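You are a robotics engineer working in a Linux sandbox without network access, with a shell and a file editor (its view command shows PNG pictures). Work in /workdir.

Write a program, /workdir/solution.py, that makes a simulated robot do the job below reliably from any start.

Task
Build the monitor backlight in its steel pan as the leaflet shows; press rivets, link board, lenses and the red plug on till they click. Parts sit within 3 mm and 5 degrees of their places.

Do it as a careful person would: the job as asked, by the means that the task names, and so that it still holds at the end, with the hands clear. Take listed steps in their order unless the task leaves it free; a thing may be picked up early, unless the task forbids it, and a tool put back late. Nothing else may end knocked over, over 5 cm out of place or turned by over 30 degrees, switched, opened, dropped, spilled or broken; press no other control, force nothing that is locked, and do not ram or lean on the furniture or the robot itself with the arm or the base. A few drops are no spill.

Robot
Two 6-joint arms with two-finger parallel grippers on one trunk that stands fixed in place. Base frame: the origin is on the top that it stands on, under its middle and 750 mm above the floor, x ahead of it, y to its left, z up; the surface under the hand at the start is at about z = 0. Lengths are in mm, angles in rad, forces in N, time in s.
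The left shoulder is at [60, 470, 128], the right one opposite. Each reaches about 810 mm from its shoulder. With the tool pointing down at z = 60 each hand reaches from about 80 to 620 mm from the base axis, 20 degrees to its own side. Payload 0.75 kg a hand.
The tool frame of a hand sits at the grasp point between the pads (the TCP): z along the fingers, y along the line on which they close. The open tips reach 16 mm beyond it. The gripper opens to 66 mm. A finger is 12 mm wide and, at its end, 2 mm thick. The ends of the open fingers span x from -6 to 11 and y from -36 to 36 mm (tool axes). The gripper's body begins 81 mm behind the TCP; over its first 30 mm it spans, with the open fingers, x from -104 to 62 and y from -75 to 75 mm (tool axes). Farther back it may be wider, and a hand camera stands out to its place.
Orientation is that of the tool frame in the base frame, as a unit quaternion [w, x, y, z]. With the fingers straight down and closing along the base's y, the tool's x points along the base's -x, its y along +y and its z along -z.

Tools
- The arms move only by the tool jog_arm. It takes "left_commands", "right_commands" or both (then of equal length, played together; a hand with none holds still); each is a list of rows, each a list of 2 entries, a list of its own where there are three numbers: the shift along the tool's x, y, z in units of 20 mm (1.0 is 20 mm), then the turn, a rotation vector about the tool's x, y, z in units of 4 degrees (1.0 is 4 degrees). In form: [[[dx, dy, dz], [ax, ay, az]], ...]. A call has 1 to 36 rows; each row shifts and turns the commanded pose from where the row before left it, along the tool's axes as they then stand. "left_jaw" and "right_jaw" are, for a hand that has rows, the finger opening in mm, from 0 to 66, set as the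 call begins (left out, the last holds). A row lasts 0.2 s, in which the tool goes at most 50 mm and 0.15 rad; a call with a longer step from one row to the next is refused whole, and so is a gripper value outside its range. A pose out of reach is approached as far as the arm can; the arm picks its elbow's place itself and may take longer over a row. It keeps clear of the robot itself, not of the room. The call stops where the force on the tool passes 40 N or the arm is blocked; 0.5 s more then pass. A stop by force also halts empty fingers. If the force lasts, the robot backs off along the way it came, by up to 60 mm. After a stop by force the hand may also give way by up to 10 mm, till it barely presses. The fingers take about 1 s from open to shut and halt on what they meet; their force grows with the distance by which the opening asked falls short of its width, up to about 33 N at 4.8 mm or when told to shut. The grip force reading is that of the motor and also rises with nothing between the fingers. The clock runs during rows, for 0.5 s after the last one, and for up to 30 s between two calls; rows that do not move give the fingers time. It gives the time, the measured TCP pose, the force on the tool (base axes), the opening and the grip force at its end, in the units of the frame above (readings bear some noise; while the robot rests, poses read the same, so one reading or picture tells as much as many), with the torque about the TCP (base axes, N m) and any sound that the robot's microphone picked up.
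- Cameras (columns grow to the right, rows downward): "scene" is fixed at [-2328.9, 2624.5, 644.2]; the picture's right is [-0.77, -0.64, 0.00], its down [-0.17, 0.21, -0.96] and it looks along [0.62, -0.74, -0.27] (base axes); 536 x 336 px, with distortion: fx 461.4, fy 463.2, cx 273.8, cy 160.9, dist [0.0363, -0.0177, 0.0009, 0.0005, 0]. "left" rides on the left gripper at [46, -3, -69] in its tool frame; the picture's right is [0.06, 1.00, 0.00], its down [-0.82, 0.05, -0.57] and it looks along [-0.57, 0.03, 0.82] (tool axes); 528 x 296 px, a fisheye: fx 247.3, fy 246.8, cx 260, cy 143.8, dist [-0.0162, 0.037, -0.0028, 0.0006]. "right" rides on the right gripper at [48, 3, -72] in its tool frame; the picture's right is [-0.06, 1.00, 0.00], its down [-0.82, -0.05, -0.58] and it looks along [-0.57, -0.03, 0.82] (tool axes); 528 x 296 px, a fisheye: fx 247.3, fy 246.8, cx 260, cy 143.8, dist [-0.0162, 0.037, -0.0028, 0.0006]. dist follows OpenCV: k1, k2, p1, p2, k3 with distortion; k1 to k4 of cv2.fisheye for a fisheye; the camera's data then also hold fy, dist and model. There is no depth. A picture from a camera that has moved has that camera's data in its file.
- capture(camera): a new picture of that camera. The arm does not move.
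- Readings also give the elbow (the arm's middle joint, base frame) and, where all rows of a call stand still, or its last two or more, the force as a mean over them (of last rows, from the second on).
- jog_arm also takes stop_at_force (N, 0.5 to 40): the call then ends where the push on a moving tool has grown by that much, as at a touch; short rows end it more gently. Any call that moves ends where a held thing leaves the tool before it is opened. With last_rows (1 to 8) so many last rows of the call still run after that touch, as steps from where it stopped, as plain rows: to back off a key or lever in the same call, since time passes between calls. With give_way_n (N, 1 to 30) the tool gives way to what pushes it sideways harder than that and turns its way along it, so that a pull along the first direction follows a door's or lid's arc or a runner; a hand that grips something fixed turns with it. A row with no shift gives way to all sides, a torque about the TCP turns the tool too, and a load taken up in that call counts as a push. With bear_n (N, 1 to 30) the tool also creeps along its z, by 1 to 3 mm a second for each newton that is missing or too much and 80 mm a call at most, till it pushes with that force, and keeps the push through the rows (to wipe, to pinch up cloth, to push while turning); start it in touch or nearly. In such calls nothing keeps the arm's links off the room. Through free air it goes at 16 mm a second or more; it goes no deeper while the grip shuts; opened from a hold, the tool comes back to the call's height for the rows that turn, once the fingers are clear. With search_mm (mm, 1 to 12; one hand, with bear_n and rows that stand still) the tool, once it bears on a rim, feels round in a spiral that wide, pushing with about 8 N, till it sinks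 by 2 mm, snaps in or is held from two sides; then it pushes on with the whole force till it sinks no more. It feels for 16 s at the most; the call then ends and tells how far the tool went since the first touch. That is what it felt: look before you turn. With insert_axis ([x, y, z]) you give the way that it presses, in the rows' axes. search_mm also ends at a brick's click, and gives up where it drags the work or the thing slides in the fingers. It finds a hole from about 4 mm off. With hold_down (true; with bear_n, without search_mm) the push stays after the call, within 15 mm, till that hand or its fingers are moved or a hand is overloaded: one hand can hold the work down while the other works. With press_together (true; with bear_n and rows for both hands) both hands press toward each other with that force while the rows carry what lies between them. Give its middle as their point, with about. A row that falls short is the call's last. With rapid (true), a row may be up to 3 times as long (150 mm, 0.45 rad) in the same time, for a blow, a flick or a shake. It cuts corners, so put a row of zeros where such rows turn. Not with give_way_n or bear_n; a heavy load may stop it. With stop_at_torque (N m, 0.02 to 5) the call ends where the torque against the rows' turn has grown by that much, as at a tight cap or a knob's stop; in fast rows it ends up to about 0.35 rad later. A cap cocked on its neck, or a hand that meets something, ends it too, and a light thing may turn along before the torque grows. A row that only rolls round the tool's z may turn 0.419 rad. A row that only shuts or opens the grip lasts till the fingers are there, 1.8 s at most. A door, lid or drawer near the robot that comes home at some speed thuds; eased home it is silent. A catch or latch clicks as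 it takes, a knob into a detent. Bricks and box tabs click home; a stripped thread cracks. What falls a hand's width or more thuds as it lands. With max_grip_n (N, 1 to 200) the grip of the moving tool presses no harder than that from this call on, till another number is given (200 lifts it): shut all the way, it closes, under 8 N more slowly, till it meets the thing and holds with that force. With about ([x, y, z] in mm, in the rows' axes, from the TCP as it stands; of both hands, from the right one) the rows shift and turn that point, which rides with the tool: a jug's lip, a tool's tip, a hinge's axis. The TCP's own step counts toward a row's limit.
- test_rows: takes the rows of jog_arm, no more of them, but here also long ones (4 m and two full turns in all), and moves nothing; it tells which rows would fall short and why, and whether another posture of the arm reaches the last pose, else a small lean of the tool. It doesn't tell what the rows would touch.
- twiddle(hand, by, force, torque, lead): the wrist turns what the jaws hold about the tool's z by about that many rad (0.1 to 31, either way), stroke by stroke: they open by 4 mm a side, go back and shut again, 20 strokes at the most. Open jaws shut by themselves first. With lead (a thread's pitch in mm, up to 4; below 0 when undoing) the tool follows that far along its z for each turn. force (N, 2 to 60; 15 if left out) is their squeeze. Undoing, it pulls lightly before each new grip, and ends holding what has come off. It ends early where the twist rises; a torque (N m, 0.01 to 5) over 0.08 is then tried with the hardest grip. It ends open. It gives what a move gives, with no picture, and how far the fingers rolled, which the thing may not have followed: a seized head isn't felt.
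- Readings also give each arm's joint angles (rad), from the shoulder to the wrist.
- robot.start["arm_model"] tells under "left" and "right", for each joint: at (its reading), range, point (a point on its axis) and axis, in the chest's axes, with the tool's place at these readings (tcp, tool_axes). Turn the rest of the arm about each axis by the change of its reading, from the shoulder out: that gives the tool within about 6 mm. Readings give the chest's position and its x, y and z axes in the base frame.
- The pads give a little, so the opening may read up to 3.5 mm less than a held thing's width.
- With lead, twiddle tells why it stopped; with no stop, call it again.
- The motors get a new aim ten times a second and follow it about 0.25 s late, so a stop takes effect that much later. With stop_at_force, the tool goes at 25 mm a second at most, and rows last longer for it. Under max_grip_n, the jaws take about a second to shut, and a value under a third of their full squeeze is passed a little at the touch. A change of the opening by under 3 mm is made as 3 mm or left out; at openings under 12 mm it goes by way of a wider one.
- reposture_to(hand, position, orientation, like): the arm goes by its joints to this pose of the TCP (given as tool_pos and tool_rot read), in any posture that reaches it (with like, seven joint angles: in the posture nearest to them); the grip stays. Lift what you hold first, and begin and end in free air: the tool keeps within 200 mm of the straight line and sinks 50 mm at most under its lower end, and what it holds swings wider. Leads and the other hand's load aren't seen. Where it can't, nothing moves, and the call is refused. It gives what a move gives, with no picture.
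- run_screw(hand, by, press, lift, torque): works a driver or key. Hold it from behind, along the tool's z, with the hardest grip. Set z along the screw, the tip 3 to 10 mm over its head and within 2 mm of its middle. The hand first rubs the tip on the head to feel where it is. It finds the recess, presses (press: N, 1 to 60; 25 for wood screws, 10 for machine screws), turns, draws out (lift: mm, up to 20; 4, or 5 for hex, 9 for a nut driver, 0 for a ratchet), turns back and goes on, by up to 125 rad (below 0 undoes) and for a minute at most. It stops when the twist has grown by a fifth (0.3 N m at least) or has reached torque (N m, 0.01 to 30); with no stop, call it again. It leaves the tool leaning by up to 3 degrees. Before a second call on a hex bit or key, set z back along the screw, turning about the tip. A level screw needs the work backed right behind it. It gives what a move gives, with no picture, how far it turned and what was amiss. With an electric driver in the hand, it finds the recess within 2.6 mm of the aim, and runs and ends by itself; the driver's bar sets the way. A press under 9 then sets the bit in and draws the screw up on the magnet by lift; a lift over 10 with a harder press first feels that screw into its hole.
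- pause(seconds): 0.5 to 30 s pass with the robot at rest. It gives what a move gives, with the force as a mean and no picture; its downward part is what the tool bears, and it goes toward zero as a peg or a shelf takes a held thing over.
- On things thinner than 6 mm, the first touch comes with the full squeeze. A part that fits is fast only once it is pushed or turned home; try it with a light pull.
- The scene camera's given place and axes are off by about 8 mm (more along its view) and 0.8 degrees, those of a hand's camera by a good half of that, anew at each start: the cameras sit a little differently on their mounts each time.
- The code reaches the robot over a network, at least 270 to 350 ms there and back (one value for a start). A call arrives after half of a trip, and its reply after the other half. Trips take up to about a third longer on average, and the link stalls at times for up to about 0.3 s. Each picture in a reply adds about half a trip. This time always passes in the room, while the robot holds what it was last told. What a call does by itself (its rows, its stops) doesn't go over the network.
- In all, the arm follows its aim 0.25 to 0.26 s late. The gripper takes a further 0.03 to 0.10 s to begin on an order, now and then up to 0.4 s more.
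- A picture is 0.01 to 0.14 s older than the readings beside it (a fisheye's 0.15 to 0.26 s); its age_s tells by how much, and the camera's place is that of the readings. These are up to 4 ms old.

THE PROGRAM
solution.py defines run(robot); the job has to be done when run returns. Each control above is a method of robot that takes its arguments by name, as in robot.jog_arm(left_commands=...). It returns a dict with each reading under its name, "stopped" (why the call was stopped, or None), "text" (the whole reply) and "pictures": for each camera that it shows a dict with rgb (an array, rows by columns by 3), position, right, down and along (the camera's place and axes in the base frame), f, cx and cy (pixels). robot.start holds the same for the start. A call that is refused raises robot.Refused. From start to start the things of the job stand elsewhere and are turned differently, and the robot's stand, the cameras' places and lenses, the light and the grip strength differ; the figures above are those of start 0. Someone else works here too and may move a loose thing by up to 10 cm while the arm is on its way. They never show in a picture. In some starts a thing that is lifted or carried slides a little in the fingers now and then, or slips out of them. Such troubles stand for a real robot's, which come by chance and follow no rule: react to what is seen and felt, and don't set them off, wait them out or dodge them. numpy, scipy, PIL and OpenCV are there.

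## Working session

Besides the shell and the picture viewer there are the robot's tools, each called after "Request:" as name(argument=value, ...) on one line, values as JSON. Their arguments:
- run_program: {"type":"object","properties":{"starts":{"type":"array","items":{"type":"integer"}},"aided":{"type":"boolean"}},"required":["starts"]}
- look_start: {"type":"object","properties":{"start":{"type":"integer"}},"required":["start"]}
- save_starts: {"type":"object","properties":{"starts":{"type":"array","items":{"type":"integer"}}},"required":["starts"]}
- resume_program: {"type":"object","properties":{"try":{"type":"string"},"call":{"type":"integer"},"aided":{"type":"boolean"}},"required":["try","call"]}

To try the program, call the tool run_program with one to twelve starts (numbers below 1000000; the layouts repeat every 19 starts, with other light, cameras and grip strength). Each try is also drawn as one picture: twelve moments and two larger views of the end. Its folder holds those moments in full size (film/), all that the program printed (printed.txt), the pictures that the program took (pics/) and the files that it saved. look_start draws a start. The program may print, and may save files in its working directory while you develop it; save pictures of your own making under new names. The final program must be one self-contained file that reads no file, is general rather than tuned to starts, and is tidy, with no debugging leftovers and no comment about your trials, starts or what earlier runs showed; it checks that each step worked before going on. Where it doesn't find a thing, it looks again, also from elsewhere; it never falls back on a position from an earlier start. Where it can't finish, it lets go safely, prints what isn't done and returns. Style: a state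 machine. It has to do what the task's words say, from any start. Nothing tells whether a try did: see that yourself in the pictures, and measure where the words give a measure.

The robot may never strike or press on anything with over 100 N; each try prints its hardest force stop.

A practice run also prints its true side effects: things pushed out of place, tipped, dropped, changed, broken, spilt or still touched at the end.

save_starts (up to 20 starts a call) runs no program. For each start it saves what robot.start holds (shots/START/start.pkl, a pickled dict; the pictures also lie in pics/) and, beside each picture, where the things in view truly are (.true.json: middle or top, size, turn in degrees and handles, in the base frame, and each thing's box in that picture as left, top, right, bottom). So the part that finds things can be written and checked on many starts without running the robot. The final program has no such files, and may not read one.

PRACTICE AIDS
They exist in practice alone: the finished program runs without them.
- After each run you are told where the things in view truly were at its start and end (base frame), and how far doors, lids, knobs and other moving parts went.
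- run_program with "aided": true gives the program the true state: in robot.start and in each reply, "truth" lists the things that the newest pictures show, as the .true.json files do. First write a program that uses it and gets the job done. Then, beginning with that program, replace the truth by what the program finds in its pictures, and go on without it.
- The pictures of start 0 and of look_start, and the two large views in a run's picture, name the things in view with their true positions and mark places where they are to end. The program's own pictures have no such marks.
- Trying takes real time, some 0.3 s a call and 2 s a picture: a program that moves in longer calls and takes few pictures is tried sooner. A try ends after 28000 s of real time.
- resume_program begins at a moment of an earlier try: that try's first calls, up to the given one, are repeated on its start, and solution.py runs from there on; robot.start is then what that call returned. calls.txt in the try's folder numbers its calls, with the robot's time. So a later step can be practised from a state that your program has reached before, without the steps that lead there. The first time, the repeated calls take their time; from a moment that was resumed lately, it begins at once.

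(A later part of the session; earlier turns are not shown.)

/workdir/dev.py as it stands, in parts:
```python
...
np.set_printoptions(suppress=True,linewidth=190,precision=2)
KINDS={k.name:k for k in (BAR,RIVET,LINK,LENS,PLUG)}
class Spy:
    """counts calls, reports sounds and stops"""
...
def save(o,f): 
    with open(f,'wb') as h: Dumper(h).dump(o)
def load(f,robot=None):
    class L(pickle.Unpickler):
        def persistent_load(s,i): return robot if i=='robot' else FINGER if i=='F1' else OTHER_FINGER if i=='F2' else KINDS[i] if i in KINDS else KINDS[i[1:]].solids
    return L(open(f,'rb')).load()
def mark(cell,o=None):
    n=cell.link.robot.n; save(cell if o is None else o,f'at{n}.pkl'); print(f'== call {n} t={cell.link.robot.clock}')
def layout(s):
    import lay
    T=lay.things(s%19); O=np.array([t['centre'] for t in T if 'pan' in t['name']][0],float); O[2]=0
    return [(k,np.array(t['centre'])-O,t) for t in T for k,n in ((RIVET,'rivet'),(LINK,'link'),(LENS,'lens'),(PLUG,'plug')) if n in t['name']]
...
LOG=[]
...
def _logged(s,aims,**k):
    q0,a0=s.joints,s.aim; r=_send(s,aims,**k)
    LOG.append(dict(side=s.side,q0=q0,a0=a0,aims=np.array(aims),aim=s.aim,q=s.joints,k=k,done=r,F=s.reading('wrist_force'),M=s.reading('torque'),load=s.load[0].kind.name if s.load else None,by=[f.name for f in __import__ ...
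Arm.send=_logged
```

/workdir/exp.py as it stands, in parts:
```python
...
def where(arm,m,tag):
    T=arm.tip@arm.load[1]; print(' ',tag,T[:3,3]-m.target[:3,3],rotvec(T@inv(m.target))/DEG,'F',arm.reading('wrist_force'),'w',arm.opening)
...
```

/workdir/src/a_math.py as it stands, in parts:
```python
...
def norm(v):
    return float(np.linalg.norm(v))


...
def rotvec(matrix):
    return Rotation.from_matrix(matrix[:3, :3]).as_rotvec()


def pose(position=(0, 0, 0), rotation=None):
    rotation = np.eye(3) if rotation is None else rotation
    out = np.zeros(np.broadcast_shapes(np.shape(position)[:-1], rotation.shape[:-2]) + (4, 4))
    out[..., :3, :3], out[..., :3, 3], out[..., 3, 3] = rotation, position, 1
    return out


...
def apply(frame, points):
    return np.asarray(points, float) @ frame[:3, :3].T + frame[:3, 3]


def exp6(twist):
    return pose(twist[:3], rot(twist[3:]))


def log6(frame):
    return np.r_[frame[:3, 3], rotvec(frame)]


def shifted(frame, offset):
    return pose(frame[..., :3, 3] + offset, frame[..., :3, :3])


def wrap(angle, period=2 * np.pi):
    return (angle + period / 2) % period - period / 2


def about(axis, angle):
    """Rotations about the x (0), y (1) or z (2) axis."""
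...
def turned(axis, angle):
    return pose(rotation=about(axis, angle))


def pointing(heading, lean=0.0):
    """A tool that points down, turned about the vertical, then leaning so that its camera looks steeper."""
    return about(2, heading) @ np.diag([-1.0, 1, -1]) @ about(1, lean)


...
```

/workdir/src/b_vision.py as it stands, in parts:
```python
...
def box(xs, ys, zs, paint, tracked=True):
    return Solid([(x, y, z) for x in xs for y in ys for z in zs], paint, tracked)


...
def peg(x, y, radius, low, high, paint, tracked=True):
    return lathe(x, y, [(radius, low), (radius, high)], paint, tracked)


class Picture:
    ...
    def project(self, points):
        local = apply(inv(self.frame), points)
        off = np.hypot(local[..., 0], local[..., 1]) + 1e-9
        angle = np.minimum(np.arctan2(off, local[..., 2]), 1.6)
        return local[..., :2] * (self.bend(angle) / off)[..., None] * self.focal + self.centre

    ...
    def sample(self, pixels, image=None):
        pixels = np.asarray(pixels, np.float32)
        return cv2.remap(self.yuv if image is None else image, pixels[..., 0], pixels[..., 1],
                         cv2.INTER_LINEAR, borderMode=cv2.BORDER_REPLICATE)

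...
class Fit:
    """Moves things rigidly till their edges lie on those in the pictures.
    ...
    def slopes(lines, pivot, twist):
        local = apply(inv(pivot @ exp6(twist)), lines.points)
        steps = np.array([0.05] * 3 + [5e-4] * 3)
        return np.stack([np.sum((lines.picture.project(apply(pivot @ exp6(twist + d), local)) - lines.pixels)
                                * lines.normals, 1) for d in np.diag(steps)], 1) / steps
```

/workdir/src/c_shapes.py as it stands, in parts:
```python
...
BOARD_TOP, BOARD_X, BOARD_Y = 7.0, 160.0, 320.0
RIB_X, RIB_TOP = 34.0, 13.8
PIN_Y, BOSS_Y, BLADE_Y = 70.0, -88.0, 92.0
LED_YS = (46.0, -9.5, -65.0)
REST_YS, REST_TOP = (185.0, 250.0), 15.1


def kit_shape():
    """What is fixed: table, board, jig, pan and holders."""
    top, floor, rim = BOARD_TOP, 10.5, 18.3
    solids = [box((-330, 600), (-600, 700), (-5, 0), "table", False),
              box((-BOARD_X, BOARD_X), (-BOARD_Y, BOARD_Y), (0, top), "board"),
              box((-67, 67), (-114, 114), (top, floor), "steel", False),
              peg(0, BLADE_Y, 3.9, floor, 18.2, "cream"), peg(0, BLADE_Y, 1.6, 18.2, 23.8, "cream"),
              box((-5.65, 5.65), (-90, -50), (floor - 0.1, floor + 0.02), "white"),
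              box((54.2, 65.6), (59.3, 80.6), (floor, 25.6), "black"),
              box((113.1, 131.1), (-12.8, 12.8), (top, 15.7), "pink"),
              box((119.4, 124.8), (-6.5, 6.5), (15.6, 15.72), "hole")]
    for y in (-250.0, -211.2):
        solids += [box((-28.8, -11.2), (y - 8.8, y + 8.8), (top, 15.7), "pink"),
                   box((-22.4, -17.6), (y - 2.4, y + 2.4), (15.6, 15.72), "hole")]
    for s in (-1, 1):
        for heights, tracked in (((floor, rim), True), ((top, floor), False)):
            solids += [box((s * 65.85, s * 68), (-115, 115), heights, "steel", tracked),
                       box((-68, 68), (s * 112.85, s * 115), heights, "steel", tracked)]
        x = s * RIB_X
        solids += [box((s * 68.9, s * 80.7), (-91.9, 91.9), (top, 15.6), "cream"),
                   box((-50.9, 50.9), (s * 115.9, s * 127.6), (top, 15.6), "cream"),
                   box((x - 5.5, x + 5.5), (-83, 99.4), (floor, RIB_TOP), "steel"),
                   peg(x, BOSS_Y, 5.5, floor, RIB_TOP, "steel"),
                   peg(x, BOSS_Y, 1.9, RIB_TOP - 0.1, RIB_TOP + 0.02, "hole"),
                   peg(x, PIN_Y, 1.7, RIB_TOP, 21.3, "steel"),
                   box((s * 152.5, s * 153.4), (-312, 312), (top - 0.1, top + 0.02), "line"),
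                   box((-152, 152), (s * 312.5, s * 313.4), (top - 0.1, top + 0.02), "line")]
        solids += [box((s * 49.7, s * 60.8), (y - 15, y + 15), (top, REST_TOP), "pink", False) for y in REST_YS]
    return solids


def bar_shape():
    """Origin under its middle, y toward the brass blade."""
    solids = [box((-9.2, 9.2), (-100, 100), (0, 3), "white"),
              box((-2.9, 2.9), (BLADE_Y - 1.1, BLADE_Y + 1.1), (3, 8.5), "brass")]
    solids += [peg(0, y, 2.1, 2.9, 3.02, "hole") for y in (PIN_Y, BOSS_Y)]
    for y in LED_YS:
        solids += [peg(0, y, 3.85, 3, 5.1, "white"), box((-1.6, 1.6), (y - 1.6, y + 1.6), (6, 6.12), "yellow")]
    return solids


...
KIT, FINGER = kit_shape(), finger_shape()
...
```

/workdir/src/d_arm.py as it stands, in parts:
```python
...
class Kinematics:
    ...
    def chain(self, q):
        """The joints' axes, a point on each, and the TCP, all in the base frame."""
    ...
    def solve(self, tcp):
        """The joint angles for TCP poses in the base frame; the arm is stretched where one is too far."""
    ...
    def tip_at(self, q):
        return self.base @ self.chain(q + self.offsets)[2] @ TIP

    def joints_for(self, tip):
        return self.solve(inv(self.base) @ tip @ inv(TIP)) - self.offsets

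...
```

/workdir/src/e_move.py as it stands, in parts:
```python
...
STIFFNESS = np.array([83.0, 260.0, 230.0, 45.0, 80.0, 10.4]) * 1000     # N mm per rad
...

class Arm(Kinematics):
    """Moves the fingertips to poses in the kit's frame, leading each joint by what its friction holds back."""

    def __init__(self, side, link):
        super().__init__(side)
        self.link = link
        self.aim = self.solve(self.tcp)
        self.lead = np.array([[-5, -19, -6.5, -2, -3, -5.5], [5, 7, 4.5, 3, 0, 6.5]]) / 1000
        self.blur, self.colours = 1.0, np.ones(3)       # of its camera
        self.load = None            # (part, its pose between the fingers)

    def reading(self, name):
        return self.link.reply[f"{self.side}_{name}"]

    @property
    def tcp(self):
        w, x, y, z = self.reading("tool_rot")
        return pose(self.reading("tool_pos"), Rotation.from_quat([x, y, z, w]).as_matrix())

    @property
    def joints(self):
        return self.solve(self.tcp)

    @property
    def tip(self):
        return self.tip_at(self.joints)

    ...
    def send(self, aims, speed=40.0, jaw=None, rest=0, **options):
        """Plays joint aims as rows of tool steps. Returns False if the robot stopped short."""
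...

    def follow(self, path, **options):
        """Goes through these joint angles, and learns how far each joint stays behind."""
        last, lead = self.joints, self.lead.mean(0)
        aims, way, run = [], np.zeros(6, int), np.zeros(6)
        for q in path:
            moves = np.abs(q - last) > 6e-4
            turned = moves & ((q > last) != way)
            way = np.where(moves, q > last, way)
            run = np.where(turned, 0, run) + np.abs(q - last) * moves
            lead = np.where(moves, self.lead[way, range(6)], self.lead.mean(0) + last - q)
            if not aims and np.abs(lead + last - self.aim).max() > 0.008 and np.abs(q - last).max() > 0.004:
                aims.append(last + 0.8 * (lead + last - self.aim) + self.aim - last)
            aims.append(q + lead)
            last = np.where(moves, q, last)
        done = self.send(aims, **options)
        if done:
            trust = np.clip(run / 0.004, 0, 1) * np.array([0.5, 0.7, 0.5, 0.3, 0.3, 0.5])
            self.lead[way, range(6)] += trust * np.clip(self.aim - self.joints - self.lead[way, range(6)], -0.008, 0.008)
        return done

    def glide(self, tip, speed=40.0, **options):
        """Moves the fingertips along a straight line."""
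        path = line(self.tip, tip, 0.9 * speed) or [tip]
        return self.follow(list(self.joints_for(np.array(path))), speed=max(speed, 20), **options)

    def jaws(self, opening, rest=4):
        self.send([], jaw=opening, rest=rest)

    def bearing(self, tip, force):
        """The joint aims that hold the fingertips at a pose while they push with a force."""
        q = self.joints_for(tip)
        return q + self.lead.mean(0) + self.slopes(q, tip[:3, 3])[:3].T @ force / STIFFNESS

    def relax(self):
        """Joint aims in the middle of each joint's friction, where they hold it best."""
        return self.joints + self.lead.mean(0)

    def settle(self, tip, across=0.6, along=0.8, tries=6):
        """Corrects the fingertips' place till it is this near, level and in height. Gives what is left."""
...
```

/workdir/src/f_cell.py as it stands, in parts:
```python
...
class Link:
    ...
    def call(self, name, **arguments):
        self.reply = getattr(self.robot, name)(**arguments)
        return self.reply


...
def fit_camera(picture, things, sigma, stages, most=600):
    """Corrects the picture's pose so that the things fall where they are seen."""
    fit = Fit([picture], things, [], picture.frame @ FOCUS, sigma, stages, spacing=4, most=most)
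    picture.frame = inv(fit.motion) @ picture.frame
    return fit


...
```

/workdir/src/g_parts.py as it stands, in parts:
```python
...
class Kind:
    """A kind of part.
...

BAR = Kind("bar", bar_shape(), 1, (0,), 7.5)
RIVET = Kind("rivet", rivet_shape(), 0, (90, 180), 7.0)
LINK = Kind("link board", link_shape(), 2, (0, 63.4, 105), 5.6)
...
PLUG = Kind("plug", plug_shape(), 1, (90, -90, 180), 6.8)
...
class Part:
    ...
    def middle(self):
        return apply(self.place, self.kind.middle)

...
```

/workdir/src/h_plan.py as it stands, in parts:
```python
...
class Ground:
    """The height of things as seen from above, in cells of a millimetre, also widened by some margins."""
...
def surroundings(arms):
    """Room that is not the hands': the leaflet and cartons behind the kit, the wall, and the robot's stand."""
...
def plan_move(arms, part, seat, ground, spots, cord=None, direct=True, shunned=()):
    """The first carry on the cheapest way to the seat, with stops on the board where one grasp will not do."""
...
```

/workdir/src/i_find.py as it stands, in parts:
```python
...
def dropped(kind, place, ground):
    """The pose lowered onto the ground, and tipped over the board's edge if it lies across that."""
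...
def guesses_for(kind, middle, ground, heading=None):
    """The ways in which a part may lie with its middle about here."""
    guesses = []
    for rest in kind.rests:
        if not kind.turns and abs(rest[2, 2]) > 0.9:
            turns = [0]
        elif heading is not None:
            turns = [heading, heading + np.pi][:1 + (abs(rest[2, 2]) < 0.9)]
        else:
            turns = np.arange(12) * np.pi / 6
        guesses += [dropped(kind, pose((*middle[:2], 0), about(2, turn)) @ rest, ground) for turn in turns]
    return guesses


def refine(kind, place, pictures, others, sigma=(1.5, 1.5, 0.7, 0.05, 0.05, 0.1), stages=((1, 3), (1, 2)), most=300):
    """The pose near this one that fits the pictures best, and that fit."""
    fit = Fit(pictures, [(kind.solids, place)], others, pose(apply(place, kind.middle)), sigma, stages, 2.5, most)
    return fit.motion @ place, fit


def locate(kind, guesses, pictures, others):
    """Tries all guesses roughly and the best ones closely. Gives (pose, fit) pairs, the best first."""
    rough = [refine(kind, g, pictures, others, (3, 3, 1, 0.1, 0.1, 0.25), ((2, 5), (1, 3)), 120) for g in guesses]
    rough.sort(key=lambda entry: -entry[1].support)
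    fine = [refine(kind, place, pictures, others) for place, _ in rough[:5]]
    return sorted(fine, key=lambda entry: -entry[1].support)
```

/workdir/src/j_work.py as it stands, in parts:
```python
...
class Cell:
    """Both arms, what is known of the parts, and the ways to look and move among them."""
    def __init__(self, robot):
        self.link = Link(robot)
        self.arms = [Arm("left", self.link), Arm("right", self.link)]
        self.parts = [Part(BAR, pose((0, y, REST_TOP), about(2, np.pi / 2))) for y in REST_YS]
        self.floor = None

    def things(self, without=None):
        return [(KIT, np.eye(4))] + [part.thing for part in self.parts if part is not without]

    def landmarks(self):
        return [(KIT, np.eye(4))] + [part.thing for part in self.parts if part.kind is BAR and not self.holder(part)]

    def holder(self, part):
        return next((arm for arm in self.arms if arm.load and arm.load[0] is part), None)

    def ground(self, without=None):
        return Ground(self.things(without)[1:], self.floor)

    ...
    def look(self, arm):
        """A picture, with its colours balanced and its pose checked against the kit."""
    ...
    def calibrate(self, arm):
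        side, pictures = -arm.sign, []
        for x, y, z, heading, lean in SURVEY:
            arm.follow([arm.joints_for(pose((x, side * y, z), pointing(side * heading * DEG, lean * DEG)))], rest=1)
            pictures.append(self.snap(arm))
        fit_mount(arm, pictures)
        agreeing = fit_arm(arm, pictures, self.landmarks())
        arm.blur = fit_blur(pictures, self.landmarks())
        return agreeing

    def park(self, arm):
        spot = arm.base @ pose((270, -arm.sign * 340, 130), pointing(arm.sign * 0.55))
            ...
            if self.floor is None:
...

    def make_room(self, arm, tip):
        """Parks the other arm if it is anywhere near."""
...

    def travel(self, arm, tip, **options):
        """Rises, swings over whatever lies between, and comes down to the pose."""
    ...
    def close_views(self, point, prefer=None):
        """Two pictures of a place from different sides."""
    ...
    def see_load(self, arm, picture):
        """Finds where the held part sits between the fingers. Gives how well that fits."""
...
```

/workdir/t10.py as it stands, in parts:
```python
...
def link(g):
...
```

```bash
cd /workdir
python3 - <<'E'
s=open('src/e_move.py').read()
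a=s.index('class Arm(');b=s.index('    def reading(')
s=s[:a]+'''class Arm(Kinematics):
    """Moves the fingertips to poses in the kit's frame, leading each joint by what holds it back.

    A Kalman filter keeps track of that: six frictions, the weight that makes the arm sag, six wandering offsets.
    """

    def __init__(self, side, link):
        super().__init__(side)
        self.link = link
        self.aim = self.solve(self.tcp)
        self.drag = np.r_[3.5, 12, 8.5, 3, 3.5, 6, 6000, np.zeros(6)] / 1000
        self.doubt = np.diag(np.r_[1.2, 2.5, 2.5, 1, 1.5, 1.5, 2500, np.full(6, 3)] / 1000) ** 2
        self.blur, self.colours = 1.0, np.ones(3)       # of its camera
        self.load = None                                # (part, its pose between the fingers)

'''+s[b:]
a=s.index('    def follow(');b=s.index('    def glide(')
s=s[:a]+'''    def anchor(self, q):
        """Goes to these joint angles, and makes sure that the robot's aim is exactly that."""
        self.send([q])
        tcp = self.chain(q)[2]
        x, y, z, w = Rotation.from_matrix(tcp[:3, :3]).as_quat()
        self.link.call("reposture_to", hand=self.side, position=tcp[:3, 3].tolist(), orientation=[w, x, y, z])
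        self.aim = q

    def leads(self, q, ways):
        """The matrix that turns the filter's state into each joint's lead; ways are 1, -1 or 0 for at rest."""
        hand = apply(self.tip_at(q), (0, 0, -95))
        return np.c_[np.diag(ways), self.slopes(q, hand)[2] / STIFFNESS, np.eye(6)]

    def scatter(self, q, shift, turn):
        """The covariance of the joints when the TCP scatters by so many mm and rad."""
        back = np.linalg.pinv(self.slopes(q, self.tip_at(q)[:3, 3]))
        return back @ np.diag(np.repeat([shift, turn], 3) ** 2) @ back.T

    def follow(self, path, free=True, **options):
        """Goes through these joint angles. In free air, it learns from how far each joint stays behind."""
        start = last = self.joints
        aims, ways, run = [], np.zeros(6), np.zeros(6)
        for q in path:
            moves = np.abs(q - last) > 6e-4
            now = np.sign(q - last) * moves
            run = np.where(now * ways < 0, 0, run) + np.abs(q - last) * moves
            ways = np.where(moves, now, ways)
            lead, step = self.leads(q, now) @ self.drag, (q - last) * moves
            if not aims and np.abs(lead + last - self.aim).max() > 0.008 and np.abs(step).max() > 0.004:
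                aims.append(self.aim + 0.8 * (lead + last - self.aim))
            last = last + step
            aims.append(last + lead)
        done = self.send(aims, **options)
        q = self.joints
        kept = np.exp(-np.abs(q - start).max() / 1.2)
        fade = np.r_[np.ones(7), np.full(6, kept)]
        self.drag, self.doubt = self.drag * fade, self.doubt * np.outer(fade, fade)
        self.doubt[7:, 7:] += (1.01 - kept ** 2) * self.scatter(q, 1.5, 0.003)
        if done and free:
            moved = (run > 0.01) | ((q - start) * ways > 0.0015)
            self.learn(self.leads(q, ways * moved), self.aim - q,
                       self.scatter(q, 0.35, 0.0023) + np.diag(np.where(moved, 0.0008, self.drag[:6]) ** 2))
        return done

    def learn(self, leads, seen, noise):
        miss, cover = seen - leads @ self.drag, leads @ self.doubt @ leads.T + noise
        cover = cover * max(1, miss @ np.linalg.solve(cover, miss) / 25)
        gain = self.doubt @ leads.T @ np.linalg.inv(cover)
        self.drag, self.doubt = self.drag + gain @ miss, self.doubt - gain @ leads @ self.doubt

'''+s[b:]
s=s.replace("return q + self.lead.mean(0) + self.slopes(q, tip[:3, 3])[:3].T @ force / STIFFNESS","return q + self.leads(q, np.zeros(6)) @ self.drag + self.slopes(q, tip[:3, 3])[:3].T @ force / STIFFNESS")
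s=s.replace("return self.joints + self.lead.mean(0)","return self.bearing(self.tip, np.zeros(3))")
open('src/e_move.py','w').write(s)

s=open('src/c_shapes.py').read()
a=s.index('def kit_shape');b=s.index('def bar_shape')
s=s[:a]+'''def kit_shape():
    """What is fixed: table, board, the pan's jig and the holders."""
    top = BOARD_TOP
    solids = [box((-330, 600), (-600, 700), (-5, 0), "table", False),
              box((-BOARD_X, BOARD_X), (-BOARD_Y, BOARD_Y), (0, top), "board"),
              box((113.1, 131.1), (-12.8, 12.8), (top, HOLDER_TOP), "pink"),
              box((119.4, 124.8), (-6.5, 6.5), (HOLDER_TOP - 0.1, HOLDER_TOP + 0.02), "hole")]
    for x, y in RIVET_HOLDERS:
        solids += [box((x - 8.8, x + 8.8), (y - 8.8, y + 8.8), (top, HOLDER_TOP), "pink"),
                   box((x - 2.4, x + 2.4), (y - 2.4, y + 2.4), (HOLDER_TOP - 0.1, HOLDER_TOP + 0.02), "hole")]
    for s in (-1, 1):
        solids += [box((s * 68.9, s * 80.7), (-91.9, 91.9), (top, 15.6), "cream"),
                   box((-50.9, 50.9), (s * 115.9, s * 127.6), (top, 15.6), "cream"),
                   box((s * 152.5, s * 153.4), (-312, 312), (top - 0.1, top + 0.02), "line"),
                   box((-152, 152), (s * 312.5, s * 313.4), (top - 0.1, top + 0.02), "line")]
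        solids += [box((s * 49.7, s * 60.8), (y - 15, y + 15), (top, REST_TOP), "pink", False) for y in REST_YS]
    return solids


def pan_shape():
    """The pan, which has a millimetre of play in its jig."""
    top, floor, rim = BOARD_TOP, 10.5, 18.3
    solids = [box((-67, 67), (-114, 114), (top, floor), "steel", False),
              peg(0, BLADE_Y, 3.9, floor, 18.2, "cream"), peg(0, BLADE_Y, 1.6, 18.2, 23.8, "cream"),
              box((-5.65, 5.65), (-90, -50), (floor - 0.1, floor + 0.02), "white"),
              box((54.2, 65.6), (59.3, 80.6), (floor, 25.6), "black")]
    for s in (-1, 1):
        for heights, tracked in (((floor, rim), True), ((top, floor), False)):
            solids += [box((s * 65.85, s * 68), (-115, 115), heights, "steel", tracked),
                       box((-68, 68), (s * 112.85, s * 115), heights, "steel", tracked)]
        x = s * RIB_X
        solids += [box((x - 5.5, x + 5.5), (-83, 99.4), (floor, RIB_TOP), "steel"),
                   peg(x, BOSS_Y, 5.5, floor, RIB_TOP, "steel"),
                   peg(x, BOSS_Y, 1.9, RIB_TOP - 0.1, RIB_TOP + 0.02, "hole"),
                   peg(x, PIN_Y, 1.7, RIB_TOP, 21.3, "steel")]
    return solids


'''+s[b:]
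s=s.replace("REST_YS, REST_TOP = (185.0, 250.0), 15.1","REST_YS, REST_TOP = (185.0, 250.0), 15.1\nRIVET_HOLDERS, PLUG_HOLDER, HOLDER_TOP = ((-20.0, -250.0), (-20.0, -211.2)), (122.1, 0.0), 15.7")
open('src/c_shapes.py','w').write(s)
s=open('src/g_parts.py').read()
s=s.replace('BAR = Kind("bar"','PAN = Kind("pan", pan_shape(), 1, (), 0.0)\nBAR = Kind("bar"')
open('src/g_parts.py','w').write(s)
s=open('dev.py').read()
s=s.replace("for k in (BAR,RIVET","for k in (PAN,BAR,RIVET").replace("lead=s.lead.copy()","drag=s.drag.copy()")
open('dev.py','w').write(s)
E
cat > t16.py <<'E'
from dev import *
ps=load('runs/015_start0/out.pkl')+load('runs/014_start0/out.pkl')[-1:]
ps=[p for p in ps if p.frame[1,3]>-260]
for p in ps: fit_camera(p,[(KIT,np.eye(4)),(PAN.solids,np.eye(4))],(.3,.3,.3,.002,.002,.002),((1,2),))
fx=[(KIT,np.eye(4)),(PAN.solids,np.eye(4))]
for x in (34,-34):
    T,f=refine(BAR,pose((x,0,14.2)),ps,fx,(1,1,1,.01,.02,.01)); print(T[:3,3],f.twist[3:]/DEG,f.support,f.spread[:3])
print(len(ps))
E
python3 t16.py; python3 - <<'E'
import pickle,sys
sys.path.insert(0,'/workdir')
g=pickle.load(open('/workdir/kit1.pkl','rb'))[0]; print({k:round(float(v),2) for k,v in g.items()})
E
```

```text
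[33.63  0.24 15.3 ] [ 0.1  -0.48  0.07] 0.6681528662420382 [0.05 0.06 0.07]
[-34.06   0.29  15.08] [-0.16  0.24  0.24] 0.5446133509583608 [0.05 0.09 0.12]
12Traceback (most recent call last):
  File "<stdin>", line 3, in <module>
ModuleNotFoundError: No module named 'b_vision'
```

```bash
cd /workdir; python3 - <<'E'
s=open('src/g_parts.py').read()
s=s.replace('bar_shape(), 1, (0,), 7.5)','bar_shape(), 1, (0,), 6.3)')
s+='''

class Seat:
    """Where a part belongs, on the pan or on another part."""

    def __init__(self, kind, on, position):
        self.kind, self.on, self.position = kind, on, position

    @property
    def place(self):
        place = self.on.place @ pose(self.position)
        return place if place[0, 0] > 0 else place @ turned(2, np.pi)

    def like(self, place):
        """The seat's pose, turned about its z to be as near to this pose as the part's shape allows."""
        between = self.place[:3, :3].T @ place[:3, :3]
        turn = np.arctan2(between[1, 0] - between[0, 1], between[0, 0] + between[1, 1])
        return self.place @ turned(2, turn - wrap(turn, 2 * np.pi / self.kind.turns) if self.kind.turns else turn)
'''
open('src/g_parts.py','w').write(s)
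s=open('src/c_shapes.py').read()
s=s.replace("RIB_X, RIB_TOP = 34.0, 13.8","RIB_X, RIB_TOP, BAR_LEVEL = 34.0, 13.8, 15.0")
open('src/c_shapes.py','w').write(s)
s=open('src/f_cell.py').read()
s=s.replace('''        return self.reply
''','''        self.clicks += str(self.reply.get("heard")).count("snap")
        return self.reply
''',1)
open('src/f_cell.py','w').write(s)
s=open('src/i_find.py').read()
s=s.replace('''    guesses = []
    for rest''','''    holders = {RIVET: RIVET_HOLDERS, PLUG: [PLUG_HOLDER]}.get(kind, [])
    guesses = [pose((*holder, HOLDER_TOP), about(2, np.pi / 2)) for holder in holders if norm(middle[:2] - holder) < 14]
    for rest''')
open('src/i_find.py','w').write(s)
s=open('src/j_work.py').read()
s=s.replace('''        self.parts = [Part(BAR,''','''        self.pan = Part(PAN, np.eye(4))
        self.pan.seated = True
        self.parts = [self.pan] + [Part(BAR,''')
s=s.replace("if part.kind is BAR and not self.holder(part)]","if part.kind in (PAN, BAR) and not self.holder(part)]")
s=s.replace('''            arm.follow([arm.joints_for(pose((x, side * y, z), pointing(side * heading * DEG, lean * DEG)))], rest=1)
''','''            q = arm.solve(pose((x, side * y, z + 15), pointing(side * heading * DEG, lean * DEG)))
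            if pictures:
                arm.follow([q], rest=1)
            else:
                arm.anchor(q)
''')
s+='''
    def see_seat(self, picture, seat):
        """Finds where the pan has got to in its jig, and then the part that bears the seat."""
        built = [part for part in self.parts if part.seated]
        others = [(KIT, np.eye(4))] + [part.thing for part in self.parts if not part.seated]
        fit = Fit([picture], [part.thing for part in built], others, pose(seat.place[:3, 3]),
                  (0.6, 0.6, 0.1, 0.0005, 0.0005, 0.004), ((1, 3), (1, 2)))
        for part in built:
            part.place = fit.motion @ part.place
        note("pan", fit.support, fit.count, fit.twist[:3], self.pan.place[:3, 3])
        if seat.on is not self.pan:
            fit = Fit([picture], [seat.on.thing], self.things(seat.on), pose(seat.place[:3, 3]),
                      (0.3, 0.3, 0.05, 0.0005, 0.0005, 0.003), ((1, 2), (1, 2)), 2.0)
            seat.on.place = fit.motion @ seat.on.place
            note("on", fit.support, fit.count, fit.twist[:3])


def note(*words):
    print("   ", *(round(w, 2) if isinstance(w, float) else w for w in words))
'''
open('src/j_work.py','w').write(s)
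E
cat > exp.py <<'E'
from dev import *
SPOTS=[(x,y) for x in (-120,) for y in range(-250,131,50)]+[(x,y) for x in (-60,0,60,110) for y in (-165,-210,-280)]
PICS=[]
def pick(c,m,pics=()):
    arm,part=m.arm,m.part; c.make_room(arm,m.pick)
    c.travel(arm,shifted(m.pick,24*EZ),jaw=m.opening+6,rest=1); p=c.look(arm); PICS.append(p)
    place,fit=refine(part.kind,part.place,[p],c.things(part),(1.5,1.5,.2,.01,.01,.05))
    part.place=place; tip=fit.motion@m.pick
    arm.glide(shifted(tip,1*EZ),jaw=m.opening,speed=15); e=arm.tip[:3,3]-tip[:3,3]; e2=arm.settle(tip,.8,.6)
    arm.jaws(0); off=log6(inv(arm.tip)@tip); arm.load=part,exp6(off*[1,0,1,0,1,0])@inv(m.grasp); note('pre',fit.support,fit.twist[:3],'at',e,e2,'grip',arm.opening,m.width,off[:3])
def hover(c,m,h,seat=None,off=(0,0,0)):
    arm=m.arm; c.travel(arm,shifted(m.target@inv(arm.load[1]),(h+5)*EZ),rest=1); p=c.look(arm); f=c.see_load(arm,p); PICS.append(p)
    note('load',f.support,f.count,f.twist[:3],f.twist[3:]/DEG,'w',arm.opening,'kit',p.support)
    if seat: c.see_seat(p,seat); m.target=seat.like(m.target)
    tip=shifted(m.target@inv(arm.load[1]),off); arm.glide(shifted(tip,h*EZ)); note('hover',arm.tip[:3,3]-tip[:3,3]-h*EZ,arm.settle(shifted(tip,h*EZ),.7,.9,3)); return tip
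def where(arm,m,tag):
    T=arm.tip@arm.load[1]; note(tag,T[:3,3]-m.target[:3,3],(rotvec(T@inv(m.target))/DEG).round(1),'w',arm.opening)
def release(c,m):
    arm=m.arm; arm.send([arm.relax()]); arm.jaws(m.width+9,3); m.part.place=m.target; arm.load=None
    arm.glide(shifted(arm.tip,30*EZ),jaw=m.width+9); p=c.look(arm); PICS.append(p)
    T,f=refine(m.part.kind,m.target,[p],c.things(m.part),(.7,.7,1.5,.02,.02,.02)); note('after',f.support,f.twist[:3],f.twist[3:]/DEG)
def plan(c,part,seat,**k):
    t0=time.time(); m=plan_move(c.arms,part,seat,c.ground(part),k.pop('spots',SPOTS),**k); ln=lambda t:round(np.arctan2(t[2,0],-t[2,2])/DEG)
    print(part.kind.name,m.arm.side,m.final,round(m.cost,2),'lean',ln(m.pick),ln(m.target@m.grasp),'open',m.opening,'to',m.target[:3,3],m.arm.joints_for(m.target@m.grasp),round(time.time()-t0,1)); return m
def inspect(c,k,p,arm=None,part=None):
    ps=c.close_views(p,arm); res=locate(k,guesses_for(k,p,c.floor),ps,c.things(part)); PICS.extend(ps); T=res[0][0]
    if k is PLUG:
        red=[sum(q.sample(q.project(apply(X,[(12,0,6.3),(14,0,6.3)]))[None])[0,:,1].sum() for q in ps) for X in (T,T@turned(2,np.pi))]; note('cord',red)
        if red[1]>red[0]: T=T@turned(2,np.pi)
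    return T
def install(c,part,seat,forces=(4,8,12,16,20,25,30),off=(0,0,0),**k):
    while True:
        m=plan(c,part,seat.place,**k); a=m.arm; pick(c,m)
        if m.final: break
        tip=hover(c,m,3); a.glide(tip,speed=5,free=False); where(a,m,'put'); release(c,m); part.place=inspect(c,part.kind,part.middle,a,part)
    e=part.kind.entry; tip=hover(c,m,e+2,seat,off); a.glide(shifted(tip,(e-3)*EZ),speed=3,free=False); where(a,m,'touch'); n=c.link.clicks
    for F in forces:
        a.send([a.bearing(shifted(tip,(a.tip[2,3]-tip[2,3])*EZ),-F*EZ)],speed=10); where(a,m,f'F={F}')
        if c.link.clicks>n and part.kind is not LINK: break
    release(c,m); part.seated=True
E
cat > solution.py <<'E'
import sys,os; sys.path.insert(0,'/workdir')
from exp import *
S=int(os.getcwd().split('start')[-1].split('_')[0])
def run(robot):
    robot=Spy(robot); c=Cell(robot); L,R=c.arms
    c.park(L); print(c.calibrate(R)); c.park(R); print(c.calibrate(L))
    c.floor=Ground([(KIT,np.eye(4))]+surroundings(c.arms))
    for k,p,t in layout(S): c.parts.append(Part(k,dropped(k,pose((*p[:2],0),about(2,t['yaw']*DEG+np.pi/2))@k.rests[0],c.floor)))
    bars=c.parts[1:3]
    for bar,x in zip(bars,(34,-34)): install(c,bar,Seat(BAR,c.pan,(x,0,BAR_LEVEL)),(3,6))
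    mark(c)
    for r,bar in zip([p for p in c.parts if p.kind is RIVET],bars):
        r.place=inspect(c,RIVET,r.middle,None,r); install(c,r,Seat(RIVET,bar,(0,BOSS_Y,3)),(5,10,15,20,25))
    mark(c)
    r=[p for p in c.parts if p.kind is LINK][0]; r.place=inspect(c,LINK,r.middle,None,r); install(c,r,Seat(LINK,c.pan,(0,BLADE_Y,25)))
    mark(c); save(PICS,'pics.pkl'); save(LOG,'log.pkl')
    for a in c.arms: print(a.drag*1e3)
E
```

```text
(no output)
```

Request:
run_program(starts=[1], aided=true)

```text
start 1: the program ran to its end; ended at 298 s after 170 calls; force stops 0; side effects: none; picture: runs/018_start1/film.png
truly, at the start (base frame, mm): white light bar middle [328.0, 230.0, 19.0], turned 0.0 degrees; white light bar middle [328.0, 295.0, 19.0], turned 0.0 degrees; round lens middle [286.0, -125.0, 12.0], turned -83.0 degrees; round lens middle [429.0, -213.0, 12.0], turned 165.0 degrees; round lens middle [362.0, -284.0, 5.0], turned 62.0 degrees; black push rivet middle [407.0, -139.0, 13.0], turned -56.0 degrees; round lens middle [457.0, 119.0, 12.0], turned -137.0 degrees; round lens middle [456.0, -263.0, 12.0], turned 61.0 degrees; round lens middle [334.0, -244.0, 12.0], turned 25.0 degrees; black push rivet middle [312.0, -294.0, 6.0], turned -92.0 degrees; green link board middle [238.0, -180.0, 15.0], turned 0.0 degrees; red power plug middle [381.0, 187.0, 13.0], turned 153.0 degrees; steel backlight pan middle [328.0, 45.0, 17.0], turned -90.0 degrees; red power lead middle [427.0, 145.0, 16.0]; black kit board middle [328.0, 45.0, 8.0], turned -90.0 degrees; leaflet middle [596.0, 45.0, 133.0], turned -90.0 degrees
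truly, at the end (base frame, mm): white light bar middle [362.0, 46.0, 19.0], turned -90.0 degrees; white light bar middle [294.0, 46.0, 19.0], turned -90.0 degrees; round lens middle [429.0, -213.0, 12.0], turned 165.0 degrees; round lens middle [362.0, -284.0, 5.0], turned 62.0 degrees; black push rivet middle [356.0, -34.0, 24.0], turned -156.0 degrees; round lens middle [457.0, 119.0, 12.0], turned -137.0 degrees; round lens middle [456.0, -263.0, 12.0], turned 61.0 degrees; round lens middle [334.0, -244.0, 12.0], turned 25.0 degrees; green link board middle [328.0, 137.0, 28.0], turned 90.0 degrees; red power plug middle [381.0, 187.0, 13.0], turned 160.0 degrees; steel backlight pan middle [328.0, 45.0, 17.0], turned -90.0 degrees; black kit board middle [328.0, 45.0, 8.0], turned -90.0 degrees; red power lead middle [426.0, 145.0, 16.0]; leaflet middle [596.0, 45.0, 133.0], turned -90.0 degrees; spares box lid middle [311.0, 95.0, -218.0], turned to -0.0 degrees (shut 90.0, open 0.0); spares box right lid wing middle [308.0, 209.0, -218.0], turned to 0.0 degrees (shut 90.0, open 0.0)
truly, parts that move: spares box lid turns from 90 (shut) to 0 (open) degrees: -0 at the start, -0 to -0 on the way, -0 at the end; spares box right lid wing turns from 90 (shut) to 0 (open) degrees: 0 at the start, 0 to 0 on the way, 0 at the end; spares box lid flap turns from 90 (shut) to 0 (open) degrees: 0 at the start, 0 to 0 on the way, 0 at the end
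oad 0.78 79 [-0.39 -0.09  0.28] [-0.04 -0.61  0.09] w 10.2 kit 0.8
    pan 0.77 500 [ 0.18 -0.06  0.14] [ 0.13 -0.01  0.23]
    on 0.82 463 [-0.24  0.44  0.05]
    hover [ 0.55  0.04 -0.61] [ 0.55  0.04 -0.61]
    touch [ 0.41 -0.16  6.74] [0.5 0.6 0.1] w 10.2
    F=5 [ 0.41 -0.07  6.75] [0.5 0.6 0.1] w 10.2
    F=10 [ 0.39 -0.12  6.81] [ 0.3 -0.1  0.2] w 10.2
    F=15 [ 0.32 -0.13  6.86] [ 0.3 -0.3  0.3] w 10.2
    F=20 [ 0.29 -0.07  6.91] [ 0.1 -0.5  0.5] w 10.2
    F=25 [ 0.51 -0.46  5.89] [-0.3 -0.7  0.2] w 10.2
    after 0.16 [ 0.33  0.4  -0.61] [-0.38 -0.46 -0.01]
rivet right True 3.48 lean 43 -50 open 17.6 to [-33.92 -88.    18.19] [ 1.38  0.87  1.1  -0.83  1.68  2.14] 0.0
    pre 0.67 [-0.16 -0.05 -0.08] at [-0.14 -0.42  0.13] [-0.14 -0.42  0.13] grip 10.6 11.6 [ 0.49  0.08 -0.36]
    load 0.7 86 [-0.43 -0.    0.21] [-0.14 -5.21  0.85] w 10.6 kit 0.81
    pan 0.79 500 [-0.    0.12 -0.01] [0.11 0.12 0.24]
    on 0.65 196 [-0.01 -0.07  0.01]
    hover [-1.95  0.85 -2.45] [ 1.13  0.9  -1.37]
    touch [0.73 1.52 6.74] [-0.2 -0.   0. ] w 10.6
    F=5 [0.73 1.55 6.84] [ 0.3 -0.2 -0.1] w 10.6
    F=10 [0.78 1.39 6.84] [ 0.4 -0.1  0.1] w 10.6
    F=15 [0.86 1.27 6.95] [ 0.5  0.1 -0.3] w 10.6
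    F=20 [0.77 1.27 6.97] [ 0.7  0.3 -0.4] w 10.6
    F=25 [0.9  1.04 6.98] [ 1.1  0.6 -0.3] w 10.6
    after 0.14 [-0.34 -0.42  0.71] [ 0.1  -0.04  0.03]
== call 138 t=241.9
link board left True 1.56 lean -40 -40 open 23.8 to [ 0.17 92.1  25.33] [ 1.18  0.26  2.05 -0.94  0.8   1.89] 0.0
    pre 0.94 [-0.05 -0.47 -0.11] at [ 3.1  -0.11  2.49] [-1.45  1.52 -2.58] grip 14.9 10.8 [-2.31  0.84 -0.78]
    load 0.81 402 [-0.51  0.24  0.05] [ 0.66  0.1  -1.18] w 14.9 kit 0.83
    pan 0.77 500 [-0.22  0.01  0.01] [-0.08  0.12  0.29]
    hover [-0.48 -1.48  0.91] [-0.66 -0.13 -0.18]
    touch [-1.31  0.13  5.08] [-0.  -0.1 -0. ] w 14.9
    F=4 [-1.01  0.26  4.78] [ 0.1 -0.  -0.2] w 14.9
    F=8 [-1.3   0.05  4.51] [ 0.1  0.2 -0.3] w 14.9
    F=12 [-1.39  0.17  4.22] [-0.   0.2 -0. ] w 14.9
    F=16 [-1.43  0.15  4.19] [-0.2  0.3  0. ] w 14.9
    F=20 [-1.63  0.1   2.9 ] [-0.4  0.6  0.1] w 14.9
    F=25 [-1.61  0.15  2.91] [-0.4  0.6  0.2] w 14.9
    F=30 [-1.62  0.11  2.71] [-0.5  0.6  0.4] w 14.9
    after 0.92 [0.57 0.16 0.79] [ 0.04 -0.26 -0.08]
== call 170 t=297.5
[   2.26    9.98    9.69    1.71    1.25    4.92 8420.57   -0.16   -7.86   10.22   -0.85   -6.55    3.94]
[   3.53   11.77    8.87    1.57    3.1     4.97 8966.7    -3.21    2.45   -0.98    0.79    1.08   -3.4 ]
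```

```bash
cd /workdir; ls; wc -l src/*.py exp.py dev.py solution.py
```

```text
__pycache__
base.py
crop.py
dev.py
exp.py
fing.pkl
fing2.pkl
geo.py
kit1.pkl
lay.py
mont.py
pics
runs
shots
solution.py
src
start0
t1.py
t10.py
t11.py
t12.py
t13.py
t14.py
t15.py
t16.py
t2.py
t3.py
t4.py
t5.py
t6.py
t7.py
t8.py
t9.py
v
   93 src/a_math.py
  305 src/b_vision.py
  101 src/c_shapes.py
   95 src/d_arm.py
  150 src/e_move.py
  116 src/f_cell.py
  139 src/g_parts.py
  165 src/h_plan.py
   44 src/i_find.py
  158 src/j_work.py
   40 exp.py
   71 dev.py
   17 solution.py
 1494 total
```

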